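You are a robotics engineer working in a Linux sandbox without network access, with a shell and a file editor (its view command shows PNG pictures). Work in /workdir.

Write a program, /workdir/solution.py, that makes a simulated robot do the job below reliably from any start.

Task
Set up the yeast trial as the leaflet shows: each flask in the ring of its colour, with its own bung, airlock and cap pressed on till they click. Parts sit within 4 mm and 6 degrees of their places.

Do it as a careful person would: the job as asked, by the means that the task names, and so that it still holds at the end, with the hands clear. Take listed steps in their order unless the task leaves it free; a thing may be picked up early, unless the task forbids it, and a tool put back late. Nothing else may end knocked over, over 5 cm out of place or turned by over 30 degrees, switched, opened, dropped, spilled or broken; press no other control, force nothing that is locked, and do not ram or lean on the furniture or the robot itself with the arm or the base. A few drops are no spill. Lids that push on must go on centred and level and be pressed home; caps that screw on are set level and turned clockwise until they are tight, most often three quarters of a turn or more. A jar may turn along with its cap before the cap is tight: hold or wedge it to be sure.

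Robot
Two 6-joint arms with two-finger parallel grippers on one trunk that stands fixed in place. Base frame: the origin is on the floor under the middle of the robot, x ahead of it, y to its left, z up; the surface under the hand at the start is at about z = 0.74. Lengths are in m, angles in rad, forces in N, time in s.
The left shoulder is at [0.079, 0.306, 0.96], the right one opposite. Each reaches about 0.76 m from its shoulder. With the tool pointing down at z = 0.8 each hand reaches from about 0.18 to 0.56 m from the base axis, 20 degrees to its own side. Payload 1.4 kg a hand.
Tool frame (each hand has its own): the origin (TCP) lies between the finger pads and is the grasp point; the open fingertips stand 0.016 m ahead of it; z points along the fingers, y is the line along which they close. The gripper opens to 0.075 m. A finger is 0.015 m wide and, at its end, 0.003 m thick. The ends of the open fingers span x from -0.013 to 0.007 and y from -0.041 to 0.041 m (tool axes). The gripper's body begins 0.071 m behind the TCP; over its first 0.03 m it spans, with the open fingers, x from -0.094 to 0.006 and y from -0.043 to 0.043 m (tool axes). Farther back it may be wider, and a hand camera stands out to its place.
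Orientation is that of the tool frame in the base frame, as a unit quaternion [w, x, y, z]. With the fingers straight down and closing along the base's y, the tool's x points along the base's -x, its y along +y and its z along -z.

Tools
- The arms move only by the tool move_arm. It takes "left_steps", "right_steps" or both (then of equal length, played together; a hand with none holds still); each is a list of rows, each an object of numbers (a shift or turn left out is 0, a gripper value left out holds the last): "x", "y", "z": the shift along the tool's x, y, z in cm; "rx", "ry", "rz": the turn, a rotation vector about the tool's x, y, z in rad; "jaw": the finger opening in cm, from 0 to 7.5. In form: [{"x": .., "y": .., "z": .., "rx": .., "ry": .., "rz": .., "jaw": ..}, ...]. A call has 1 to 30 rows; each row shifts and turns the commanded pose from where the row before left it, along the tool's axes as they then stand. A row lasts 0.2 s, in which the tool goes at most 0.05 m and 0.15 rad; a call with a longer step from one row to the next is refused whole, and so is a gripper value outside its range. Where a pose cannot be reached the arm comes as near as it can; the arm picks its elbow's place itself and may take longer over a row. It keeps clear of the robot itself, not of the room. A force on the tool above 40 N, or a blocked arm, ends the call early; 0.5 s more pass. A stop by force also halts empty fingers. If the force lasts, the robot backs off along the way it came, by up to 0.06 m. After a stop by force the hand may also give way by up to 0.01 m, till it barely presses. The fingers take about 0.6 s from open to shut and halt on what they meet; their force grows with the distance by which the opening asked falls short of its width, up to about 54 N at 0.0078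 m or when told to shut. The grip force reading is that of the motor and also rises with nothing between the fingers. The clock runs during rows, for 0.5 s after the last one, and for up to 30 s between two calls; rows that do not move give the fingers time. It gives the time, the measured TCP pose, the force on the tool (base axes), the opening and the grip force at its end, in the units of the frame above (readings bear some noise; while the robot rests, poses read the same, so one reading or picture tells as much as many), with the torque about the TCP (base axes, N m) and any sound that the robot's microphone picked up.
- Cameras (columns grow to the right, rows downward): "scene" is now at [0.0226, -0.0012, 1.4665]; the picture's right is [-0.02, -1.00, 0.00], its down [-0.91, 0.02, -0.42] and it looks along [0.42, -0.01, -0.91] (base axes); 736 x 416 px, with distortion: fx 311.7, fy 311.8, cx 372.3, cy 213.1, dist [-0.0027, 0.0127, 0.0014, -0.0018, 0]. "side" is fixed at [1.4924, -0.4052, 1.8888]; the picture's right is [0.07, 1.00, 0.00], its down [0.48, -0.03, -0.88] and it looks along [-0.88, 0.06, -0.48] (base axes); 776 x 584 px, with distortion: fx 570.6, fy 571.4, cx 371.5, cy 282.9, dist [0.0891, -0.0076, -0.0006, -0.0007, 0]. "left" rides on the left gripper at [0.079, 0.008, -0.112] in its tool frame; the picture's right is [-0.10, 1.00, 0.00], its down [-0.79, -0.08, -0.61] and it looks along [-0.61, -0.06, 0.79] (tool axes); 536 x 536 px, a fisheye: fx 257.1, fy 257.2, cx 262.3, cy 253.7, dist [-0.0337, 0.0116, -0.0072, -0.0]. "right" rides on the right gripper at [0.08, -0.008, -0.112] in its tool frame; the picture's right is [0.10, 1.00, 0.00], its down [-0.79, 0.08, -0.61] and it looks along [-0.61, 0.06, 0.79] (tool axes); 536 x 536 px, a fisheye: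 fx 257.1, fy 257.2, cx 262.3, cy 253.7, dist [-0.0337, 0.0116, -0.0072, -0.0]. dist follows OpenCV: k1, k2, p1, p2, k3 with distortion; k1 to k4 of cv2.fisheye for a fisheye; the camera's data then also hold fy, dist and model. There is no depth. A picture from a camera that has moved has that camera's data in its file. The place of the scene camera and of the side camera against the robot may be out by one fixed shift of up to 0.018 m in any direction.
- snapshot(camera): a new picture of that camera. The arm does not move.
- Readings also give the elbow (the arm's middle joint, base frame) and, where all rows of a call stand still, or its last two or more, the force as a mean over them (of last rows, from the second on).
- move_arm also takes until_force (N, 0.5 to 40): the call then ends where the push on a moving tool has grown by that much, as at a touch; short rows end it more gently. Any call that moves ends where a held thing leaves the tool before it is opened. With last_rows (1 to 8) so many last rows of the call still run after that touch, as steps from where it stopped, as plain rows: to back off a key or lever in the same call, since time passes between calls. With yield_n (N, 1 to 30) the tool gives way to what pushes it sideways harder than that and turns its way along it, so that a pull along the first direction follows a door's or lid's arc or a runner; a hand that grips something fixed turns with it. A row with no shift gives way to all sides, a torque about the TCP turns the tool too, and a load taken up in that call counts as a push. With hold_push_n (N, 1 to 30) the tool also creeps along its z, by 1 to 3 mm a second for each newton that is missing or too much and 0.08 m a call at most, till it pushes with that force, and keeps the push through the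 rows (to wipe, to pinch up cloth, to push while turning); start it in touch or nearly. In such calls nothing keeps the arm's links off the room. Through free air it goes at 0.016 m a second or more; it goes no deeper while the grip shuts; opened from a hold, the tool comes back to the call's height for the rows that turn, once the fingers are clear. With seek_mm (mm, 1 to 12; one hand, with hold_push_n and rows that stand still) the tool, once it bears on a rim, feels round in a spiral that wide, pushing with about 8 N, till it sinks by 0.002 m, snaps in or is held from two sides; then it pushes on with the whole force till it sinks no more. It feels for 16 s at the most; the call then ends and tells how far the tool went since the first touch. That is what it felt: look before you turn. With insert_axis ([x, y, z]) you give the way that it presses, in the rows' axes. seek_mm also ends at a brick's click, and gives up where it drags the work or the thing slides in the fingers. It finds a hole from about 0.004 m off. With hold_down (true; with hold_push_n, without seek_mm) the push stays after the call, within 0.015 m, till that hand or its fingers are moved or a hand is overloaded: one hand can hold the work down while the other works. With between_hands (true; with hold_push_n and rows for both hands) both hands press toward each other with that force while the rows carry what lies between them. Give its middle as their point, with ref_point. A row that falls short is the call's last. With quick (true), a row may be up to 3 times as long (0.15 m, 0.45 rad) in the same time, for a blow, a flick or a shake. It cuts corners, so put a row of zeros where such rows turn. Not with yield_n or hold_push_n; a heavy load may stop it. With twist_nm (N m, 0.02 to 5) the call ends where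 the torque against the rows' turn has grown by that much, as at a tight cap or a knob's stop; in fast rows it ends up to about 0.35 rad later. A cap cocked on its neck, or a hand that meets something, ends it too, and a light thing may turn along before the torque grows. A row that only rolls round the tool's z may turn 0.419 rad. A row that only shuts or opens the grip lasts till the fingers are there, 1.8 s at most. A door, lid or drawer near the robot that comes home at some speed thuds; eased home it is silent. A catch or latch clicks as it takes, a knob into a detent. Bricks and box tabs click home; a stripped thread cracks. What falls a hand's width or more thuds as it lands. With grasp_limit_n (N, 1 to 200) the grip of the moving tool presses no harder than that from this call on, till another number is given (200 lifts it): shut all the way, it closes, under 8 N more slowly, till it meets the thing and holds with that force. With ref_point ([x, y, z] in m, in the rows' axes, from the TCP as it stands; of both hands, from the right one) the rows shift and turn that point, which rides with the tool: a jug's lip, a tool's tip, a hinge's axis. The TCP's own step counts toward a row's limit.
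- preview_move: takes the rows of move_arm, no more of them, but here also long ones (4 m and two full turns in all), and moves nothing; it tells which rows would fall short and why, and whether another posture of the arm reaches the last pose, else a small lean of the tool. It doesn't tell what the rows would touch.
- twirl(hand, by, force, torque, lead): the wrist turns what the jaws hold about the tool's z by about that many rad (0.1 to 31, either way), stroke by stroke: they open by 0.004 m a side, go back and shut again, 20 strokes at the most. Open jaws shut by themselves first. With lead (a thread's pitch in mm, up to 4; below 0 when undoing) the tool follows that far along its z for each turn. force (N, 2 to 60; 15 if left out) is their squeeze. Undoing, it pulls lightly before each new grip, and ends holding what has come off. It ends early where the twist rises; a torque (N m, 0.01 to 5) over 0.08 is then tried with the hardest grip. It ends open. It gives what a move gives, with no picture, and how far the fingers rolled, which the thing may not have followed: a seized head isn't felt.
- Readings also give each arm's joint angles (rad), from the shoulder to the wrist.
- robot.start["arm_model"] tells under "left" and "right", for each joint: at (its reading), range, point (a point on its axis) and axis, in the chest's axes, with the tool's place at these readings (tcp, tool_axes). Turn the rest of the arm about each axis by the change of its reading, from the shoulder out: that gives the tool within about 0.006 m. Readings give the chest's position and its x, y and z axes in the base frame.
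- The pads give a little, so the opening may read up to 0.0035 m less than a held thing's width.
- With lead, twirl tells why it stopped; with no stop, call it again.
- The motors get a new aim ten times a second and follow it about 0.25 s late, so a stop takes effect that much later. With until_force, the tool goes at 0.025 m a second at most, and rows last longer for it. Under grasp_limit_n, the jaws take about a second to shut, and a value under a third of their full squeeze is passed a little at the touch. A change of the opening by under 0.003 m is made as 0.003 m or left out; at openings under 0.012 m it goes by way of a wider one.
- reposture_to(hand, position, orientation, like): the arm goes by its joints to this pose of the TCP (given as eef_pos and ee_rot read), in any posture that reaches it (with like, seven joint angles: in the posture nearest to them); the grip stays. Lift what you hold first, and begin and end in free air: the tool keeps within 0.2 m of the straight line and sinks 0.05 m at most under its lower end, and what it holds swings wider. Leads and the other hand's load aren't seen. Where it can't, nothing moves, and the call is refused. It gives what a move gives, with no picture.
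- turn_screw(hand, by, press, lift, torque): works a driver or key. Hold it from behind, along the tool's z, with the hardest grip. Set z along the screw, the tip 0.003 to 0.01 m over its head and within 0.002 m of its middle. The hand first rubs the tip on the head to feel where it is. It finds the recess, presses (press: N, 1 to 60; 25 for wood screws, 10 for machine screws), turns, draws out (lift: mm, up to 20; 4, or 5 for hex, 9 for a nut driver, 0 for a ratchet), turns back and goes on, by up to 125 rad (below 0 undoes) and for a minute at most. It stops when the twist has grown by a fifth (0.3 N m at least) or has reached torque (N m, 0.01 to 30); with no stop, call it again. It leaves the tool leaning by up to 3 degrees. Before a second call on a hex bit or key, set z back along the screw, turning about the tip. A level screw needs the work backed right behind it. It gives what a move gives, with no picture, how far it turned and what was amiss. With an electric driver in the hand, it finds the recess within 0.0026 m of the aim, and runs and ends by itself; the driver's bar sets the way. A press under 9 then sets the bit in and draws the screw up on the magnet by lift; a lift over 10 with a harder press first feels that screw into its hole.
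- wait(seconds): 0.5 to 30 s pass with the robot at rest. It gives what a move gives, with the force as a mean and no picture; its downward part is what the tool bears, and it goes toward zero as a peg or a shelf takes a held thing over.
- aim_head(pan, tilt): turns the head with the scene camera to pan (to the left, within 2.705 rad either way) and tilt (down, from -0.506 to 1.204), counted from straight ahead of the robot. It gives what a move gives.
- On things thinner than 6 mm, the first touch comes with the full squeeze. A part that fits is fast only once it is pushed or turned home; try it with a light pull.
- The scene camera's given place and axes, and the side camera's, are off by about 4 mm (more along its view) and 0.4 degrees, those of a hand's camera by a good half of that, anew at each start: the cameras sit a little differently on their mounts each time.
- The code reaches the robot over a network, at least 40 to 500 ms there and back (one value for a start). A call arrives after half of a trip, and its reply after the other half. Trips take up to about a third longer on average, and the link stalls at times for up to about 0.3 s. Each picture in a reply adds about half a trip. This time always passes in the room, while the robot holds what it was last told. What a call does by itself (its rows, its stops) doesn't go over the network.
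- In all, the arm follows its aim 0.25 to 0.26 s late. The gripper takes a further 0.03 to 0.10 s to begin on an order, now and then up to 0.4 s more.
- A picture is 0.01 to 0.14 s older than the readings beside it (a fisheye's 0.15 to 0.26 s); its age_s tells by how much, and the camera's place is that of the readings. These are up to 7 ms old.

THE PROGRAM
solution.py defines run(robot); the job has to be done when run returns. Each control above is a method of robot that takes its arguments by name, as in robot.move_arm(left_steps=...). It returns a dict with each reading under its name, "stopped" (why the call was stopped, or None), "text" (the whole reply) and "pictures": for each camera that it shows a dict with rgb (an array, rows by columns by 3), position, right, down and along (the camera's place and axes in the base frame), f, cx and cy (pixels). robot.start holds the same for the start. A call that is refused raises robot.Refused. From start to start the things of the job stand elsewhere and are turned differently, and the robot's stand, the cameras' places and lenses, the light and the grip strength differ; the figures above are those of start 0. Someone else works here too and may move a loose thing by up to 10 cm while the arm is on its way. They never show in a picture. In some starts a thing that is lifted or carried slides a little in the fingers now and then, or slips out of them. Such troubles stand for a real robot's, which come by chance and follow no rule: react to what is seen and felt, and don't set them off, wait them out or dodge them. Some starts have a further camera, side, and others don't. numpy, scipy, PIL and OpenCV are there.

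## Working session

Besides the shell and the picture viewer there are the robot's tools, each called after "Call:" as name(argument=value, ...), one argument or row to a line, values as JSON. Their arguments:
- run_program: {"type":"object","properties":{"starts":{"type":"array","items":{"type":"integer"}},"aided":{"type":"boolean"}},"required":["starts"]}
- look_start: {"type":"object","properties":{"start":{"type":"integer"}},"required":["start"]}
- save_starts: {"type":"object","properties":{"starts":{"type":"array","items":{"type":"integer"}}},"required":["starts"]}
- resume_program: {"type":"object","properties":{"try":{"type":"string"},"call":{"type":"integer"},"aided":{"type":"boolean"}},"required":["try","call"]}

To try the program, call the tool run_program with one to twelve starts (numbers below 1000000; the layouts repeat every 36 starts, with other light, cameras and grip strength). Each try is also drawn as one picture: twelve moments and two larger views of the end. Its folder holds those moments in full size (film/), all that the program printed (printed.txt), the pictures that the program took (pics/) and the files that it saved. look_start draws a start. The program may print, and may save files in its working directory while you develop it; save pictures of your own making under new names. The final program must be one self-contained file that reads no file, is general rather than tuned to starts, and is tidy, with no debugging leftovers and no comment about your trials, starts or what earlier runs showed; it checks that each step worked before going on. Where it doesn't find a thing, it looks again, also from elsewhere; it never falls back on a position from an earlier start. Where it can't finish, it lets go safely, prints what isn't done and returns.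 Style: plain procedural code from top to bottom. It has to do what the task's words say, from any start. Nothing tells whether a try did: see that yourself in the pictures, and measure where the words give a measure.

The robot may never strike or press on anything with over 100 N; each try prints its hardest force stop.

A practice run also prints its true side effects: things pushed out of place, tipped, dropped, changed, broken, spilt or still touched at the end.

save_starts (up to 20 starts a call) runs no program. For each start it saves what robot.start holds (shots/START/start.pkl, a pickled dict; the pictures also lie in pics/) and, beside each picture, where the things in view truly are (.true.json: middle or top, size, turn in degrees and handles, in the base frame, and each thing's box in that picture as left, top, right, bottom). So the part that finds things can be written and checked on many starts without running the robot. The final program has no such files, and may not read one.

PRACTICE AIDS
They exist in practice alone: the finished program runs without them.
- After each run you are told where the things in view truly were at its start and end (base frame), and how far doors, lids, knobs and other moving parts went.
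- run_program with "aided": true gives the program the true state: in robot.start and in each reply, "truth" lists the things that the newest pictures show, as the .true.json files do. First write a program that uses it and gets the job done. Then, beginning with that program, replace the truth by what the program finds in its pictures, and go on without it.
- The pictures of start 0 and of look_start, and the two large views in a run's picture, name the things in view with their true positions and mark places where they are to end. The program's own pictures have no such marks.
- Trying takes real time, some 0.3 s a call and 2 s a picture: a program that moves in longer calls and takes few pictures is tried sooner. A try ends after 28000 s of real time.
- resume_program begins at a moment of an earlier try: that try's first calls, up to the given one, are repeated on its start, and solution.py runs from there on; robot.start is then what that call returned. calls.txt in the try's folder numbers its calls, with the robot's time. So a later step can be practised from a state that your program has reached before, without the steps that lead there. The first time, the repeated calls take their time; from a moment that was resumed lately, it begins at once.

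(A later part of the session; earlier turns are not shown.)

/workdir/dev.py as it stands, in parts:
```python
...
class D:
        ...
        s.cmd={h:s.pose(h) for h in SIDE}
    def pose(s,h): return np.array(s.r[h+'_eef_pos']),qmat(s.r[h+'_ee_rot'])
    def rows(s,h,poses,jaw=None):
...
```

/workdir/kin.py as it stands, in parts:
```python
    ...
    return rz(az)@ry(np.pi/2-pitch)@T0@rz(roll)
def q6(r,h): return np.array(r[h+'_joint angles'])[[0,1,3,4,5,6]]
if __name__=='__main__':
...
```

```bash
mkdir -p /workdir/src; cd /workdir/src; cat > a_head.py <<'E'
"""Sets up the yeast trial: flasks into their rings, then bungs, airlocks and caps.

The hand cameras fit the outlines of the parts. One Kalman filter holds the parts' poses
and the errors of both arms, so every picture also calibrates the arm that took it.
"""
import itertools

import cv2
import numpy as np
from scipy.spatial.transform import Rotation

HANDS = {"left": 1.0, "right": -1.0}
OTHER = {"left": "right", "right": "left"}
COLOURS = ("red", "yellow", "blue")
UP = np.array([0.0, 0.0, 1.0])
MM = 0.001
DEG = np.pi / 180

# Heights of the furniture, in the frame that the filter ties to the rings.
TABLE, BOARD, BOARD_RIM, PLATE, RING_LEVEL, SOCKET_TOP = 0.740, 0.749, 0.753, 0.753, 0.755, 0.779
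RING_PITCH = 0.092

# Coloured surface of each part as (radius, height) about its middle; of a flask, its neck band.
PROFILE = {kind: np.array(points) * MM for kind, points in {
    "ring": [(42.8, -1.5), (42.8, 10.6), (37.7, 10.6), (37.7, -2)],
    "flask": [(17.5, 29.2), (17.5, 51)],
    "bung": [(0, -16), (11.5, -16), (13.5, 0.6), (16.7, 0.6), (16.7, 14.6), (0, 14.6)],
    "airlock": [(0, -42.6), (2.5, -42.6), (4, -40), (4, -18.8), (8.5, -18.8), (8.5, -15.7),
                (15.6, -5.6), (15.6, 42.5), (0, 42.5)],
    "cap": [(0, -8.3), (18.9, -8.3), (18.9, 7.7), (0, 7.7)],
}.items()}
SOLID = dict(PROFILE, flask=np.array([(0, -60), (36, -60), (36, -50), (18, 25), (19, 60), (0, 60)]) * MM)
# Stacked cylinders (radius, bottom, top) that enclose each part.
BULK = {kind: np.array(rows) * MM for kind, rows in {
    "ring": [(43, -3, 12)],
    "flask": [(36, -60, -35), (32, -35, -15), (27, -15, 5), (22, 5, 25), (19, 25, 60)],
    "bung": [(13.5, -16, 0), (16.7, 0, 16)],
    "airlock": [(4, -43, -19), (11, -19, -11), (15.8, -11, 43)],
    "cap": [(19, -8, 8)],
}.items()}

JOINT_LOW = np.array([-2.5, -1.5, 0.42, -1.53, 0.25, -2.05])
JOINT_HIGH = np.array([2.5, 2.05, 3.0, 1.53, 2.89, 2.05])
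WRIST_TO_TCP = np.array([0.044, 0.0, 0.1663])
LEVEL_TOOL = np.array([[0.0, 0.0, 1.0], [0.0, 1.0, 0.0], [-1.0, 0.0, 0.0]])
WRIST_SAG = 0.65 * DEG
SHOULDER_BACKLASH = 0.12 * DEG

# Filter state of one arm: joint offsets, joint play, base shift, tool shift, tool turn.
ARM_SIGMA = np.r_[np.array([0.8, 0.6, 0.8, 2.5, 2.0, 2.5]) * DEG, np.array([0.08, 0.07, 0.1, 0.2, 0.15, 0.15]) * DEG,
                  np.full(3, 9 * MM), np.full(3, 3 * MM), np.full(3, 0.25 * DEG)]
ARM_SLOT = {"left": 0, "right": len(ARM_SIGMA)}


class Trouble(Exception):
    """A step did not work."""


E
cat > b_kin.py <<'E'
# ---------------------------------------------------------------- geometry

def unit(v):
    return v / (np.linalg.norm(v, axis=-1, keepdims=True) + 1e-12)


def spin(axis, angle):
    """Rotation matrices about the x (0), y (1) or z (2) axis."""
    angle = np.asarray(angle, float)
    i, j = (axis + 1) % 3, (axis + 2) % 3
    matrix = np.zeros(angle.shape + (3, 3))
    matrix[..., axis, axis] = 1
    matrix[..., i, i] = matrix[..., j, j] = np.cos(angle)
    matrix[..., j, i] = np.sin(angle)
    matrix[..., i, j] = -np.sin(angle)
    return matrix


def turn(vector):
    return Rotation.from_rotvec(vector).as_matrix()


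def turn_between(start, end):
    """Rotation vector, in base axes, from one orientation to another."""
    return Rotation.from_matrix(end @ np.swapaxes(start, -1, -2)).as_rotvec()


def skew(v):
    return np.array([[0, -v[2], v[1]], [v[2], 0, -v[0]], [-v[1], v[0], 0]])


def frame_of(axis):
    """A frame with z along the axis; for a lying part its y is level."""
    y = unit(np.cross(UP, axis)) if abs(axis[2]) < 0.7 else unit(np.cross(axis, [1.0, 0, 0]))
    return np.c_[np.cross(y, axis), y, axis]


def tool_axes(heading, pitch):
    """Tool orientation with level jaws; pitch 0 points down, 90 degrees points along the heading."""
    return spin(2, heading) @ spin(1, np.pi / 2 - np.asarray(pitch)) @ LEVEL_TOOL


# ---------------------------------------------------------------- arm kinematics

def shoulder(hand):
    return np.array([0.06, 0.3 * HANDS[hand], 0.96])


def chain(hand, q):
    """Nominal tool position and axes, and a point on and the axis of each joint."""
    side = HANDS[hand]
    base = spin(2, -side * q[..., 0])
    upper = base @ spin(1, q[..., 1])
    fore = upper @ spin(1, q[..., 2] - np.pi / 2)
    link = fore @ spin(1, q[..., 3])
    axes = link @ spin(2, side * (q[..., 4] - np.pi / 2)) @ spin(0, -side * q[..., 5]) @ LEVEL_TOOL
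    top = shoulder(hand) + base @ [0.02, 0, 0]
    elbow = top + upper @ [0, 0, 0.264]
    bend = elbow + fore @ [0.245, 0, 0.06]
    wrist = bend + link @ [0.074, 0, 0]
    points = np.stack([shoulder(hand) + 0 * top, top, elbow, bend, wrist, wrist], -2)
    across = base[..., 1]
    hinges = np.stack([-side * base[..., 2], across, across, across, side * link[..., 2], -side * axes[..., 2]], -2)
    return wrist + axes @ WRIST_TO_TCP, axes, points, hinges


def arm_errors(w, hand):
    x = w["x"][ARM_SLOT[hand]:]
    return x[0:6] + x[6:12], x[12:15], x[15:18], turn(x[18:21])


def sag(q):
    return WRIST_SAG * np.sin(q[..., 1:4].sum(-1, keepdims=True)) * np.eye(6)[3]


def true_chain(w, hand, q):
    """As chain(), for joint readings, with the estimated errors of the arm."""
    offsets, base_shift, tool_shift, tool_turn = arm_errors(w, hand)
    p, axes, points, hinges = chain(hand, q + offsets + sag(q))
    return p + base_shift + axes @ tool_shift, axes @ tool_turn, points + base_shift, hinges


def solve_joints(w, hand, p, axes):
    """Joint readings that truly put the tool there, and their distance from the limits (rad)."""
    side = HANDS[hand]
    offsets, base_shift, tool_shift, tool_turn = arm_errors(w, hand)
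    axes = axes @ tool_turn.T
    wrist = p - axes @ (WRIST_TO_TCP + tool_shift) - base_shift - shoulder(hand)
    heading = np.arctan2(wrist[..., 1], wrist[..., 0])
    m = spin(2, -heading) @ axes @ LEVEL_TOOL.T
    dip = np.arctan2(m[..., 0, 0], m[..., 2, 0]) - np.pi / 2
    dip = np.where(dip < -np.pi / 2, dip + 2 * np.pi, dip)
    out = np.hypot(wrist[..., 0], wrist[..., 1]) - 0.02 - 0.074 * np.cos(dip)
    high = wrist[..., 2] + 0.074 * np.sin(dip)
    a, b = 0.264, np.hypot(0.245, 0.06)
    bend = np.arccos(np.clip((out ** 2 + high ** 2 - a * a - b * b) / (2 * a * b), -1, 1))
    lean = np.arctan2(out, high) - np.arctan2(b * np.sin(bend), a + b * np.cos(bend))
    elbow = bend + np.arctan2(0.06, 0.245)
    q = np.stack([-side * heading, lean, elbow, dip - lean - elbow + np.pi / 2,
                  np.pi / 2 + side * np.arcsin(np.clip(m[..., 1, 0], -1, 1)),
                  side * np.arctan2(m[..., 1, 2], m[..., 1, 1])], -1) - offsets
    q = q - sag(q)
    return q, np.minimum(q - JOINT_LOW, JOINT_HIGH - q).min(-1)


def take_reading(w, reply):
    """Notes a reply's joint angles (refined by the finer TCP reading) and openings."""
    w["reply"] = reply
    for hand in HANDS:
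        q = np.array(reply[hand + "_joint angles"])[[0, 1, 3, 4, 5, 6]]
        p, _, points, hinges = chain(hand, q)
        lever = np.cross(hinges, p - points).T
        q = q + lever.T @ np.linalg.solve(lever @ lever.T + 0.01 * np.eye(3), reply[hand + "_eef_pos"] - p)
        moved = q[0] - w["read"].get(hand, q)[0]
        w["lash"][hand] = np.clip(w["lash"].get(hand, 0) - moved, -SHOULDER_BACKLASH, SHOULDER_BACKLASH)
        w["read"][hand] = q
        w["q"][hand] = q + w["lash"][hand] * np.eye(6)[0]
        w["gap"][hand] = reply[hand + "_opening"]


def tool_pose(w, hand):
    return true_chain(w, hand, w["q"][hand])[:2]


E
cat > c_filter.py <<'E'
# ---------------------------------------------------------------- the filter

def new_world(robot):
    count = 2 * len(ARM_SIGMA) + 6 * len(PROFILE) * len(COLOURS)
    w = dict(robot=robot, x=np.zeros(count), cov=np.zeros((count, count)), things={}, read={}, lash={}, q={},
             gap={}, seen_at={}, mount={}, boards=[], sockets=[], blocks=[], rng=np.random.default_rng(0))
    for n, (kind, colour) in enumerate(itertools.product(PROFILE, COLOURS)):
        w["things"][kind, colour] = dict(kind=kind, colour=colour, slot=2 * len(ARM_SIGMA) + 6 * n,
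                                         known=False, hand=None, placed=False)
    take_reading(w, robot.start)
    for hand in HANDS:
        picture = robot.start["pictures"][hand]
        p, axes = chain(hand, w["q"][hand])[:2]
        camera = Rotation.from_matrix(np.c_[picture["right"], picture["down"], picture["along"]]).as_matrix()
        w["mount"][hand] = (picture["position"] - p) @ axes, axes.T @ camera
        reset_block(w, ARM_SLOT[hand], np.diag(ARM_SIGMA ** 2))
    return w


def reset_block(w, slot, cov):
    block = slice(slot, slot + len(cov))
    w["cov"][block] = 0
    w["cov"][:, block] = 0
    w["cov"][block, block] = cov


def spread(axis, shift, tilt):
    """Covariance of a part's middle and axis."""
    cov = np.zeros((6, 6))
    cov[:3, :3] = np.diag(np.ones(3) * shift) ** 2
    cov[3:, 3:] = tilt ** 2 * (np.eye(3) - np.outer(axis, axis))
    return cov


def set_thing(w, thing, p, axis, shift, tilt):
    """Starts a part's estimate anew; that of a held part is in the tool frame."""
    w["x"][thing["slot"]:thing["slot"] + 6] = np.r_[p, axis]
    reset_block(w, thing["slot"], spread(axis, shift, tilt))
    thing["known"] = True


def loosen(w, thing, shift, tilt):
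    block = slice(thing["slot"], thing["slot"] + 6)
    w["cov"][block, block] += spread(stored_pose(w, thing)[1], shift, tilt)


def stored_pose(w, thing):
    x = w["x"][thing["slot"]:thing["slot"] + 6]
    return x[:3].copy(), unit(x[3:])


def pose_of(w, thing, q=None):
    """Middle and axis of a part in the base frame."""
    p, axis = stored_pose(w, thing)
    if not thing["hand"]:
        return p, axis
    tool, axes = true_chain(w, thing["hand"], (q or w["q"])[thing["hand"]])[:2]
    return tool + axes @ p, axes @ axis


def known_things(w):
    return [thing for thing in w["things"].values() if thing["known"]]


def arm_twist(w, hand, q):
    """How the hand turns and shifts (about the origin) with the filter's state."""
    p, axes, points, hinges = true_chain(w, hand, q)
    joints = np.r_[hinges.T, np.cross(points, hinges).T]
    zero = np.zeros((3, 3))
    block = np.c_[joints, joints, np.r_[zero, np.eye(3)], np.r_[zero, axes], np.r_[axes, skew(p) @ axes]]
    twist = np.zeros((6, len(w["x"])))
    twist[:, ARM_SLOT[hand]:ARM_SLOT[hand] + len(ARM_SIGMA)] = block
    return twist


def pose_twist(p, axis):
    """How a part turns and shifts (about the origin) with its middle and axis."""
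    return np.block([[np.zeros((3, 3)), skew(axis)], [np.eye(3), skew(p) @ skew(axis)]])


def relative_twist(w, view, thing):
    """How a part moves against a view's camera with the filter's state."""
    twist = -arm_twist(w, view["hand"], view["q"][view["hand"]])
    own = pose_twist(*pose_of(w, thing, view["q"]))
    if thing["hand"]:
        q = view["q"][thing["hand"]]
        twist += arm_twist(w, thing["hand"], q)
        own = own @ np.kron(np.eye(2), true_chain(w, thing["hand"], q)[1])
    twist[:, thing["slot"]:thing["slot"] + 6] = own
    return twist


def renew_play(w, q):
    """The joints' play changes as far as the arms have moved since the last picture."""
    for hand in HANDS:
        moved = np.abs(q[hand] - w["seen_at"].get(hand, q[hand]))
        keep = np.exp(-(moved + 0.3 * moved.max()) / 0.15)
        block = slice(ARM_SLOT[hand] + 6, ARM_SLOT[hand] + 12)
        w["x"][block] *= keep
        w["cov"][block] *= keep[:, None]
        w["cov"][:, block] *= keep
        w["cov"][block, block] += np.diag((1 - keep ** 2) * ARM_SIGMA[6:12] ** 2)
        w["seen_at"][hand] = q[hand]


def posterior(cov, information):
    merged = np.linalg.solve(np.eye(len(cov)) + cov @ information, cov)
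    return (merged + merged.T) / 2


def edge_terms(edges, shift, reach):
    """Normal equations of one outline, robustly weighted, with a common bias of its edges left free."""
    rows = np.c_[edges["rows"], np.ones(len(edges["rows"]))][edges["found"]]
    offsets = edges["offset"][edges["found"]]
    miss = offsets - rows[:, :6] @ shift
    weight = min(1.0, 16 / len(rows)) / 0.4 ** 2 / (1 + (miss / (0.3 * reach)) ** 2)
    h, b = (rows.T * weight) @ rows, (rows.T * weight) @ offsets
    gain = h[:6, 6] / (h[6, 6] + 1 / 0.25 ** 2)
    return h[:6, :6] - np.outer(gain, h[6, :6]), b[:6] - gain * b[6]


def agreement(edges):
    """Share of an outline's visible points that lie on an edge of its colour."""
    return np.mean(edges["found"] & (np.abs(edges["offset"]) < 1.2))


def observe(w, view):
    """Updates the filter from one picture; returns (visible points, agreement) by part."""
    renew_play(w, view["q"])
    prior = w["x"].copy()
    set_camera(w, view)
    reaches = {}
    for thing in known_things(w):
        line = pose_of(w, thing, view["q"])[0] - view["eye"]
        distance = np.linalg.norm(line)
        if distance < (0.6 if thing["kind"] == "ring" else 0.48) and line @ view["axes"][:, 2] > 0.35 * distance:
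            twist = relative_twist(w, view, thing)
            ends = view["eye"] + line + np.outer([-0.03, 0.03], pose_of(w, thing, view["q"])[1])
            doubt = max(np.trace(m @ w["cov"] @ m.T) for m in [skew(line / distance) @ np.c_[-skew(end), np.eye(3)] @ twist for end in ends])
            reaches[thing["kind"], thing["colour"]] = np.clip(2.5 * np.sqrt(doubt) * view["picture"]["f"] / distance, 2, 14)
    fits, information = {}, np.zeros_like(w["cov"])
    rounds = 3 + int(np.log(max(reaches.values(), default=2) / 2) / np.log(1.6))
    for n in range(rounds):
        scene = scene_of(w, view)
        terms = []
        for key, first in reaches.items():
            reach = max(2, round(first / 1.6 ** n))
            edges = find_edges(view, scene[key], scene.values(), reach)
            fits[key] = (len(edges["offset"]), agreement(edges)) if edges else (0, 0.0)
            if edges and edges["found"].sum() >= 6 and (fits[key][1] if n == rounds - 1 else edges["found"].mean()) > 0.35:
                terms.append((edges, relative_twist(w, view, w["things"][key]), reach))
        step = np.zeros_like(prior)
        for _ in range(3):
            information, pull = np.zeros_like(w["cov"]), np.zeros_like(prior)
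            for edges, twist, reach in terms:
                h, b = edge_terms(edges, twist @ step, reach)
                information += twist.T @ h @ twist
                pull += twist.T @ b
            step = prior - w["x"] + posterior(w["cov"], information) @ (pull + information @ (w["x"] - prior))
        w["x"] += step
        set_camera(w, view)
    w["cov"] = posterior(w["cov"], information)
    return fits


E
cat > d_pic.py <<'E'
# ---------------------------------------------------------------- pictures

def project(picture, points):
    """Pixels of points given in the fisheye camera's axes."""
    radius = np.hypot(points[..., 0], points[..., 1])
    angle = np.arctan2(radius, points[..., 2])
    scale = angle * np.polyval(np.r_[picture["dist"][3::-1], 1], angle ** 2) / np.maximum(radius, 1e-12)
    return points[..., :2] * scale[..., None] * [picture["f"], picture["fy"]] + [picture["cx"], picture["cy"]]


def pixels_of(view, points):
    return project(view["picture"], (points - view["eye"]) @ view["axes"])


def pixel_slopes(view, points):
    """Change of the pixels with the points."""
    here = pixels_of(view, points)
    return np.stack([pixels_of(view, points + step) - here for step in np.eye(3) * 1e-5], -1) / 1e-5


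def sample(image, pixels, mode=cv2.INTER_LINEAR):
    pixels = pixels.astype(np.float32)
    if pixels.ndim == 2:
        return sample(image, pixels[None], mode)[0]
    return cv2.remap(image, pixels[..., 0], pixels[..., 1], mode)


def tints(rgb):
    """For each colour, how much each pixel looks like it (0 to 1)."""
    level = np.log(cv2.GaussianBlur(rgb.astype(np.float32), (0, 0), 0.6) + 8)
    a, b = level[..., 0] - level[..., 1], level[..., 1] - level[..., 2]
    lead = dict(red=a - np.maximum(b, 0) - 0.35, yellow=np.minimum(b - 1.3 * a - 0.28, b - 0.4), blue=-a - b - 0.25)
    return {colour: 0.5 + 0.5 * np.tanh(value / 0.12) for colour, value in lead.items()}


def take_view(w, hand):
    picture = w["robot"].snapshot(camera=hand)["pictures"][hand]
    view = dict(hand=hand, picture=picture, tint=tints(picture["rgb"]), q=dict(w["q"]), gap=dict(w["gap"]))
    set_camera(w, view)
    view["robot"] = robot_depth(w, view)
    return view


def set_camera(w, view):
    p, axes = true_chain(w, view["hand"], view["q"][view["hand"]])[:2]
    position, camera = w["mount"][view["hand"]]
    view["eye"], view["axes"] = p + axes @ position, axes @ camera


def scene_of(w, view):
    """Kind, colour, middle and frame of every known part when the view was taken."""
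    scene = {}
    for thing in known_things(w):
        p, axis = pose_of(w, thing, view["q"])
        scene[thing["kind"], thing["colour"]] = (thing["kind"], thing["colour"], p, frame_of(axis))
    return scene


def hand_planes(gap):
    """The fingers and the body of a gripper as sets of half spaces n.p <= d in the tool frame."""
    fingers = [[(1, 0, 0, 7.5), (0, 0, 1, 17), (0, 0, -1, 72), (-1, 0, 0.95, 27), (0, -side, 0, 0.7 - gap / 2 / MM),
                (0, side, 0.27, gap / 2 / MM + 8.5)] for side in (1, -1)]
    body = [(1, 0, 0, 8), (-1, 0, 0, 96), (0, 1, 0, 56), (0, -1, 0, 56), (0, 0, 1, -61), (0, 0, -1, 115)]
    return np.array(fingers + [body]) * [1, 1, 1, MM]


def robot_depth(w, view):
    """Distance at which the robot itself blocks each pixel; zero outside the lens's circle."""
    picture = view["picture"]
    height, width = picture["rgb"].shape[:2]
    x, y = np.meshgrid((np.arange(0.5, width, 2) - picture["cx"]) / picture["f"],
                       (np.arange(0.5, height, 2) - picture["cy"]) / picture["fy"])
    radius = angle = np.hypot(x, y) + 1e-9
    for _ in range(3):
        angle = radius / np.polyval(np.r_[picture["dist"][3::-1], 1], angle ** 2)
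    rays = np.stack([x * np.sin(angle) / radius, y * np.sin(angle) / radius, np.cos(angle)], -1) @ view["axes"].T
    rays = rays.reshape(-1, 3).T.astype(np.float32)
    depth = np.where(radius.ravel() < 0.98, 9.0, 0.0).astype(np.float32)
    for hand in HANDS:
        p, axes = true_chain(w, hand, view["q"][hand])[:2]
        for planes in hand_planes(view["gap"][hand]):
            normals = (planes[:, :3] @ axes.T).astype(np.float32)
            slope = normals @ rays + np.float32(1e-9)
            crossing = (planes[:, 3] - normals @ (view["eye"] - p)).astype(np.float32)[:, None] / slope
            enter, leave = np.where(slope < 0, crossing, 0).max(0), np.where(slope > 0, crossing, 9).min(0)
            depth = np.where(enter < leave, np.minimum(depth, enter), depth)
    far = OTHER[view["hand"]]
    centres, radii, _ = robot_balls(w, far, view["q"][far][None], view["gap"][far])
    for centre, size in zip(centres[0, HAND_BALLS:] - view["eye"], radii[HAND_BALLS:]):
        along = centre.astype(np.float32) @ rays
        depth = np.where((along > 0) & (centre @ centre - along ** 2 < size ** 2), np.minimum(depth, along - size), depth)
    depth = cv2.resize(depth.reshape(x.shape).astype(np.float32), (width, height), interpolation=cv2.INTER_NEAREST)
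    return cv2.erode(depth, np.ones((5, 5)))


def outline(profile, eye, spacing):
    """Points on the border of a turned part's visible surface, with tangents and outward directions."""
    away, facing = np.hypot(eye[0], eye[1]), np.arctan2(eye[1], eye[0])
    lengths = np.linalg.norm(np.diff(profile, axis=0), axis=1)
    slopes = np.diff(profile, axis=0) / lengths[:, None]
    normals = slopes[:, ::-1] * [1, -1]
    rows = [np.zeros((0, 8))]
    for i, (r, z) in enumerate(profile):
        count = int(np.clip(2 * np.pi * r / spacing, 8, 90)) if r else 0
        angles = (np.arange(count) + 0.5) * 2 * np.pi / max(count, 1)
        below, above = [normals[j, 0] * (away * np.cos(angles) - r) + normals[j, 1] * (eye[2] - z) > 0
                        if 0 <= j < len(normals) else np.zeros(count, bool) for j in (i - 1, i)]
        for j, chosen, sign in ((i - 1, below & ~above, 1), (i, above & ~below, -1)):
            if chosen.any():
                rows.append(np.c_[angles[chosen], np.tile([r, z, 0, 1, 0, *(sign * slopes[j])], (chosen.sum(), 1))])
    for start, end, length, slope, normal in zip(profile, profile[1:], lengths, slopes, normals):
        count = int(min(length / spacing, 24))
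        lead = normal[0] * start[0] - normal[1] * (eye[2] - start[1])
        if count and normal[0] > 0.1 and abs(lead) < normal[0] * away:
            points = start + np.outer((np.arange(count) + 0.5) / count, end - start)
            for angle in np.array([1, -1]) * np.arccos(lead / (normal[0] * away)):
                rows.append(np.c_[np.full(count, angle), points, np.tile([slope[0], 0, slope[1], *normal], (count, 1))])
    angle, r, z, radial, around, axial, out_r, out_z = np.vstack(rows).T
    c, s = np.cos(angle + facing), np.sin(angle + facing)
    return (np.c_[r * c, r * s, z], np.c_[radial * c - around * s, radial * s + around * c, axial],
            np.c_[out_r * c, out_r * s, out_z])


def ray_hits(item, eye, rays):
    """Distance along each ray at which it is inside a part; infinite where it misses."""
    kind, _, p, frame = item
    profile, eye, rays = SOLID[kind], (eye - p) @ frame, rays @ frame
    rising = np.diff(profile[:, 1]) > 0
    low, high = profile[:-1][rising], profile[1:][rising]
    taper = (high[:, 0] - low[:, 0]) / (high[:, 1] - low[:, 1])
    climb = rays[:, 2:] + 1e-12
    t0, t1 = (low[:, 1] - eye[2]) / climb, (high[:, 1] - eye[2]) / climb
    near, far = np.maximum(np.minimum(t0, t1), 0), np.maximum(t0, t1)
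    start = low[:, 0] + taper * (eye[2] - low[:, 1])
    level = (rays[:, :2] ** 2).sum(1, keepdims=True)
    drift = rays[:, :2] @ eye[:2, None]
    best = np.clip((start * taper * climb - drift) / np.maximum(level - (taper * climb) ** 2, 1e-9), near, far)
    t = np.stack([near, best, far])
    square = (level * t + 2 * drift) * t + eye[:2] @ eye[:2]
    inside = (square < (start + taper * climb * t) ** 2).any(0) & (square.max(0) > profile[-1, 0] ** 2) & (far > near)
    return np.where(inside, best, np.inf).min(1)


def find_edges(view, item, scene, reach):
    """For the visible points of a part's outline, the offsets (pixels) of the nearest edges of its colour."""
    kind, colour, p, frame = item
    eye, focal = view["eye"], view["picture"]["f"]
    points, tangents, outward = [v @ frame.T for v in outline(PROFILE[kind], (eye - p) @ frame, 2.5 * np.linalg.norm(eye - p) / focal)]
    points = points + p
    distance = np.linalg.norm(points - eye, axis=1)
    rays = unit(points - eye)
    normals = unit(np.cross(rays, tangents))
    normals *= np.sign((normals * outward).sum(1))[:, None]
    beside = rays + normals * 1.5 / focal
    pixels = pixels_of(view, points)
    if not len(points):
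        return None
    visible = sample(view["robot"], pixels, cv2.INTER_NEAREST) > distance + 0.004
    if kind != "flask":
        visible &= np.isinf(ray_hits(item, eye, beside))
    for other in scene:
        if other[:2] != item[:2] and np.linalg.norm(np.cross(rays, other[2] - eye), axis=1).min() < 0.072:
            hit = ray_hits(other, eye, beside)
            visible &= np.isinf(hit) if other[1] == colour and other[0] != "flask" else hit > distance
    if visible.sum() < 6:
        return None
    points, pixels, normals, rays = points[visible], pixels[visible], normals[visible], rays[visible]
    slopes = pixel_slopes(view, points)
    across = unit(np.einsum("nij,nj->ni", slopes, np.cross(normals, rays))[:, ::-1] * [1, -1])
    gradient = np.einsum("ni,nij->nj", across, slopes)
    sign = np.sign((gradient * normals).sum(1))[:, None]
    offset, found = search_edges(view, colour, pixels, across * sign, reach)
    return dict(rows=np.c_[np.cross(points, gradient), gradient] * sign, offset=offset, found=found, pixels=pixels)


def search_edges(view, colour, pixels, across, reach):
    """Looks along each normal for where the colour ends, then for the steepest change there."""
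    steps = np.arange(-2 * reach - 8, 2 * reach + 9) / 2
    line = pixels[:, None] + steps[:, None] * across[:, None]
    total = np.cumsum(sample(view["tint"][colour], line), 1)
    inner = np.arange(8, len(steps) - 8)
    drop = (total[:, inner - 1] - total[:, inner - 6] - total[:, inner + 5] + total[:, inner]) / 5
    rows = np.arange(len(pixels))[:, None]
    best = np.argmax(drop * np.exp(-0.5 * (steps[inner] / reach) ** 2), 1)[:, None]
    window = sample(view["picture"]["rgb"], line, cv2.INTER_CUBIC)[rows, inner[best] + np.arange(-7, 8)].astype(float)
    contrast = window[:, 10:13].mean(1) - window[:, 2:5].mean(1)
    change = np.einsum("nkc,nc->nk", window[:, 2:] - window[:, :-2], unit(contrast))
    peak = np.argmax(change[:, 3:-3], 1)[:, None] + 3
    weight = np.maximum(change[rows, peak + np.arange(-3, 4)] - 0.4 * change[rows, peak], 0)
    fine = peak[:, 0] - 6 + weight @ np.arange(-3, 4) / (weight.sum(1) + 1e-6)
    return steps[inner[best[:, 0]]] + fine / 2, (drop[rows, best][:, 0] > 0.35) & (np.linalg.norm(contrast, axis=1) > 12)


def calibrate_mount(w, hand, views):
    """Corrects the camera's place on the hand by where it sees the open fingertips."""
    lines = [((6, 3.2, 10), (6, 8.7, -10), (0, 1, 0)), ((-12, 1.1, 13), (-25, 1.1, 0), (0, -1, 0)),
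             ((3, 0.3, 16), (-8, 0.3, 16), (0, -1, 0)), ((6, 1.0, 14.8), (6, 1.6, 14.8), (0, 0, 1))]
    position, camera = w["mount"][hand]
    local = dict(picture=views[0]["picture"], eye=position, axes=camera)
    steps = np.arange(-11, 11.1, 0.5)
    rows, offsets = [], []
    for side, (start, end, outward) in itertools.product((1, -1), lines):
        points = (np.linspace(start, end, 8) * MM + [0, views[0]["gap"][hand] / 2, 0]) * [1, side, 1]
        pixels, slope = pixels_of(local, points), pixel_slopes(local, points[4:5])[0]
        across = unit((pixels[-1] - pixels[0])[::-1] * [1, -1])
        across *= np.sign(across @ slope @ (np.array(outward) * [1, side, 1]))
        readings = []
        for view in views:
            level = sample(view["picture"]["rgb"][..., 0].astype(np.float32), pixels[:, None] + steps[:, None] * across)
            rise = np.gradient(level.mean(0))
            weight = np.maximum(rise - rise.max() / 2, 0) * (np.abs(steps - steps[np.argmax(rise)]) < 2.5)
            if rise.max() > 6:
                readings.append(weight @ steps / weight.sum())
        if readings:
            rows.append(across @ slope)
            offsets.append(np.median(readings))
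    if len(rows) >= 6:
        rows = np.array(rows)
        shift = np.linalg.solve(rows.T @ rows + np.eye(3) * (0.6 / (2.5 * MM)) ** 2, rows.T @ offsets)
        w["mount"][hand] = position - shift, camera


E
```

```text
(no output)
```

```bash
cd /workdir; ls; wc -l src/*
```

```text
__pycache__
am.py
ba0.py
ba1.py
cam.py
crops.py
dev.py
errm.py
errm2.py
grip.py
kin.py
lst.py
montage.py
pics
pnp0.py
prof.pkl
runs
sheet.py
shots
solution.py
src
start0
view
vis0.py
   58 src/a_head.py
  124 src/b_kin.py
  165 src/c_filter.py
  222 src/d_pic.py
  569 total
```

```bash
cd /workdir; cat src/a_head.py src/b_kin.py
```

```text
"""Sets up the yeast trial: flasks into their rings, then bungs, airlocks and caps.

The hand cameras fit the outlines of the parts. One Kalman filter holds the parts' poses
and the errors of both arms, so every picture also calibrates the arm that took it.
"""
import itertools

import cv2
import numpy as np
from scipy.spatial.transform import Rotation

HANDS = {"left": 1.0, "right": -1.0}
OTHER = {"left": "right", "right": "left"}
COLOURS = ("red", "yellow", "blue")
UP = np.array([0.0, 0.0, 1.0])
MM = 0.001
DEG = np.pi / 180

# Heights of the furniture, in the frame that the filter ties to the rings.
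TABLE, BOARD, BOARD_RIM, PLATE, RING_LEVEL, SOCKET_TOP = 0.740, 0.749, 0.753, 0.753, 0.755, 0.779
RING_PITCH = 0.092

# Coloured surface of each part as (radius, height) about its middle; of a flask, its neck band.
PROFILE = {kind: np.array(points) * MM for kind, points in {
    "ring": [(42.8, -1.5), (42.8, 10.6), (37.7, 10.6), (37.7, -2)],
    "flask": [(17.5, 29.2), (17.5, 51)],
    "bung": [(0, -16), (11.5, -16), (13.5, 0.6), (16.7, 0.6), (16.7, 14.6), (0, 14.6)],
    "airlock": [(0, -42.6), (2.5, -42.6), (4, -40), (4, -18.8), (8.5, -18.8), (8.5, -15.7),
                (15.6, -5.6), (15.6, 42.5), (0, 42.5)],
    "cap": [(0, -8.3), (18.9, -8.3), (18.9, 7.7), (0, 7.7)],
}.items()}
SOLID = dict(PROFILE, flask=np.array([(0, -60), (36, -60), (36, -50), (18, 25), (19, 60), (0, 60)]) * MM)
# Stacked cylinders (radius, bottom, top) that enclose each part.
BULK = {kind: np.array(rows) * MM for kind, rows in {
    "ring": [(43, -3, 12)],
    "flask": [(36, -60, -35), (32, -35, -15), (27, -15, 5), (22, 5, 25), (19, 25, 60)],
    "bung": [(13.5, -16, 0), (16.7, 0, 16)],
    "airlock": [(4, -43, -19), (11, -19, -11), (15.8, -11, 43)],
    "cap": [(19, -8, 8)],
}.items()}

JOINT_LOW = np.array([-2.5, -1.5, 0.42, -1.53, 0.25, -2.05])
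JOINT_HIGH = np.array([2.5, 2.05, 3.0, 1.53, 2.89, 2.05])
WRIST_TO_TCP = np.array([0.044, 0.0, 0.1663])
LEVEL_TOOL = np.array([[0.0, 0.0, 1.0], [0.0, 1.0, 0.0], [-1.0, 0.0, 0.0]])
WRIST_SAG = 0.65 * DEG
SHOULDER_BACKLASH = 0.12 * DEG

# Filter state of one arm: joint offsets, joint play, base shift, tool shift, tool turn.
ARM_SIGMA = np.r_[np.array([0.8, 0.6, 0.8, 2.5, 2.0, 2.5]) * DEG, np.array([0.08, 0.07, 0.1, 0.2, 0.15, 0.15]) * DEG,
                  np.full(3, 9 * MM), np.full(3, 3 * MM), np.full(3, 0.25 * DEG)]
ARM_SLOT = {"left": 0, "right": len(ARM_SIGMA)}


class Trouble(Exception):
    """A step did not work."""


# ---------------------------------------------------------------- geometry

def unit(v):
    return v / (np.linalg.norm(v, axis=-1, keepdims=True) + 1e-12)


def spin(axis, angle):
    """Rotation matrices about the x (0), y (1) or z (2) axis."""
    angle = np.asarray(angle, float)
    i, j = (axis + 1) % 3, (axis + 2) % 3
    matrix = np.zeros(angle.shape + (3, 3))
    matrix[..., axis, axis] = 1
    matrix[..., i, i] = matrix[..., j, j] = np.cos(angle)
    matrix[..., j, i] = np.sin(angle)
    matrix[..., i, j] = -np.sin(angle)
    return matrix


def turn(vector):
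    return Rotation.from_rotvec(vector).as_matrix()


def turn_between(start, end):
    """Rotation vector, in base axes, from one orientation to another."""
    return Rotation.from_matrix(end @ np.swapaxes(start, -1, -2)).as_rotvec()


def skew(v):
    return np.array([[0, -v[2], v[1]], [v[2], 0, -v[0]], [-v[1], v[0], 0]])


def frame_of(axis):
    """A frame with z along the axis; for a lying part its y is level."""
    y = unit(np.cross(UP, axis)) if abs(axis[2]) < 0.7 else unit(np.cross(axis, [1.0, 0, 0]))
    return np.c_[np.cross(y, axis), y, axis]


def tool_axes(heading, pitch):
    """Tool orientation with level jaws; pitch 0 points down, 90 degrees points along the heading."""
    return spin(2, heading) @ spin(1, np.pi / 2 - np.asarray(pitch)) @ LEVEL_TOOL


# ---------------------------------------------------------------- arm kinematics

def shoulder(hand):
    return np.array([0.06, 0.3 * HANDS[hand], 0.96])


def chain(hand, q):
    """Nominal tool position and axes, and a point on and the axis of each joint."""
    side = HANDS[hand]
    base = spin(2, -side * q[..., 0])
    upper = base @ spin(1, q[..., 1])
    fore = upper @ spin(1, q[..., 2] - np.pi / 2)
    link = fore @ spin(1, q[..., 3])
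    axes = link @ spin(2, side * (q[..., 4] - np.pi / 2)) @ spin(0, -side * q[..., 5]) @ LEVEL_TOOL
    top = shoulder(hand) + base @ [0.02, 0, 0]
    elbow = top + upper @ [0, 0, 0.264]
    bend = elbow + fore @ [0.245, 0, 0.06]
    wrist = bend + link @ [0.074, 0, 0]
    points = np.stack([shoulder(hand) + 0 * top, top, elbow, bend, wrist, wrist], -2)
    across = base[..., 1]
    hinges = np.stack([-side * base[..., 2], across, across, across, side * link[..., 2], -side * axes[..., 2]], -2)
    return wrist + axes @ WRIST_TO_TCP, axes, points, hinges


def arm_errors(w, hand):
    x = w["x"][ARM_SLOT[hand]:]
    return x[0:6] + x[6:12], x[12:15], x[15:18], turn(x[18:21])


def sag(q):
    return WRIST_SAG * np.sin(q[..., 1:4].sum(-1, keepdims=True)) * np.eye(6)[3]


def true_chain(w, hand, q):
    """As chain(), for joint readings, with the estimated errors of the arm."""
    offsets, base_shift, tool_shift, tool_turn = arm_errors(w, hand)
    p, axes, points, hinges = chain(hand, q + offsets + sag(q))
    return p + base_shift + axes @ tool_shift, axes @ tool_turn, points + base_shift, hinges


def solve_joints(w, hand, p, axes):
    """Joint readings that truly put the tool there, and their distance from the limits (rad)."""
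    side = HANDS[hand]
    offsets, base_shift, tool_shift, tool_turn = arm_errors(w, hand)
    axes = axes @ tool_turn.T
    wrist = p - axes @ (WRIST_TO_TCP + tool_shift) - base_shift - shoulder(hand)
    heading = np.arctan2(wrist[..., 1], wrist[..., 0])
    m = spin(2, -heading) @ axes @ LEVEL_TOOL.T
    dip = np.arctan2(m[..., 0, 0], m[..., 2, 0]) - np.pi / 2
    dip = np.where(dip < -np.pi / 2, dip + 2 * np.pi, dip)
    out = np.hypot(wrist[..., 0], wrist[..., 1]) - 0.02 - 0.074 * np.cos(dip)
    high = wrist[..., 2] + 0.074 * np.sin(dip)
    a, b = 0.264, np.hypot(0.245, 0.06)
    bend = np.arccos(np.clip((out ** 2 + high ** 2 - a * a - b * b) / (2 * a * b), -1, 1))
    lean = np.arctan2(out, high) - np.arctan2(b * np.sin(bend), a + b * np.cos(bend))
    elbow = bend + np.arctan2(0.06, 0.245)
    q = np.stack([-side * heading, lean, elbow, dip - lean - elbow + np.pi / 2,
                  np.pi / 2 + side * np.arcsin(np.clip(m[..., 1, 0], -1, 1)),
                  side * np.arctan2(m[..., 1, 2], m[..., 1, 1])], -1) - offsets
    q = q - sag(q)
    return q, np.minimum(q - JOINT_LOW, JOINT_HIGH - q).min(-1)


def take_reading(w, reply):
    """Notes a reply's joint angles (refined by the finer TCP reading) and openings."""
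    w["reply"] = reply
    for hand in HANDS:
        q = np.array(reply[hand + "_joint angles"])[[0, 1, 3, 4, 5, 6]]
        p, _, points, hinges = chain(hand, q)
        lever = np.cross(hinges, p - points).T
        q = q + lever.T @ np.linalg.solve(lever @ lever.T + 0.01 * np.eye(3), reply[hand + "_eef_pos"] - p)
        moved = q[0] - w["read"].get(hand, q)[0]
        w["lash"][hand] = np.clip(w["lash"].get(hand, 0) - moved, -SHOULDER_BACKLASH, SHOULDER_BACKLASH)
        w["read"][hand] = q
        w["q"][hand] = q + w["lash"][hand] * np.eye(6)[0]
        w["gap"][hand] = reply[hand + "_opening"]


def tool_pose(w, hand):
    return true_chain(w, hand, w["q"][hand])[:2]
```

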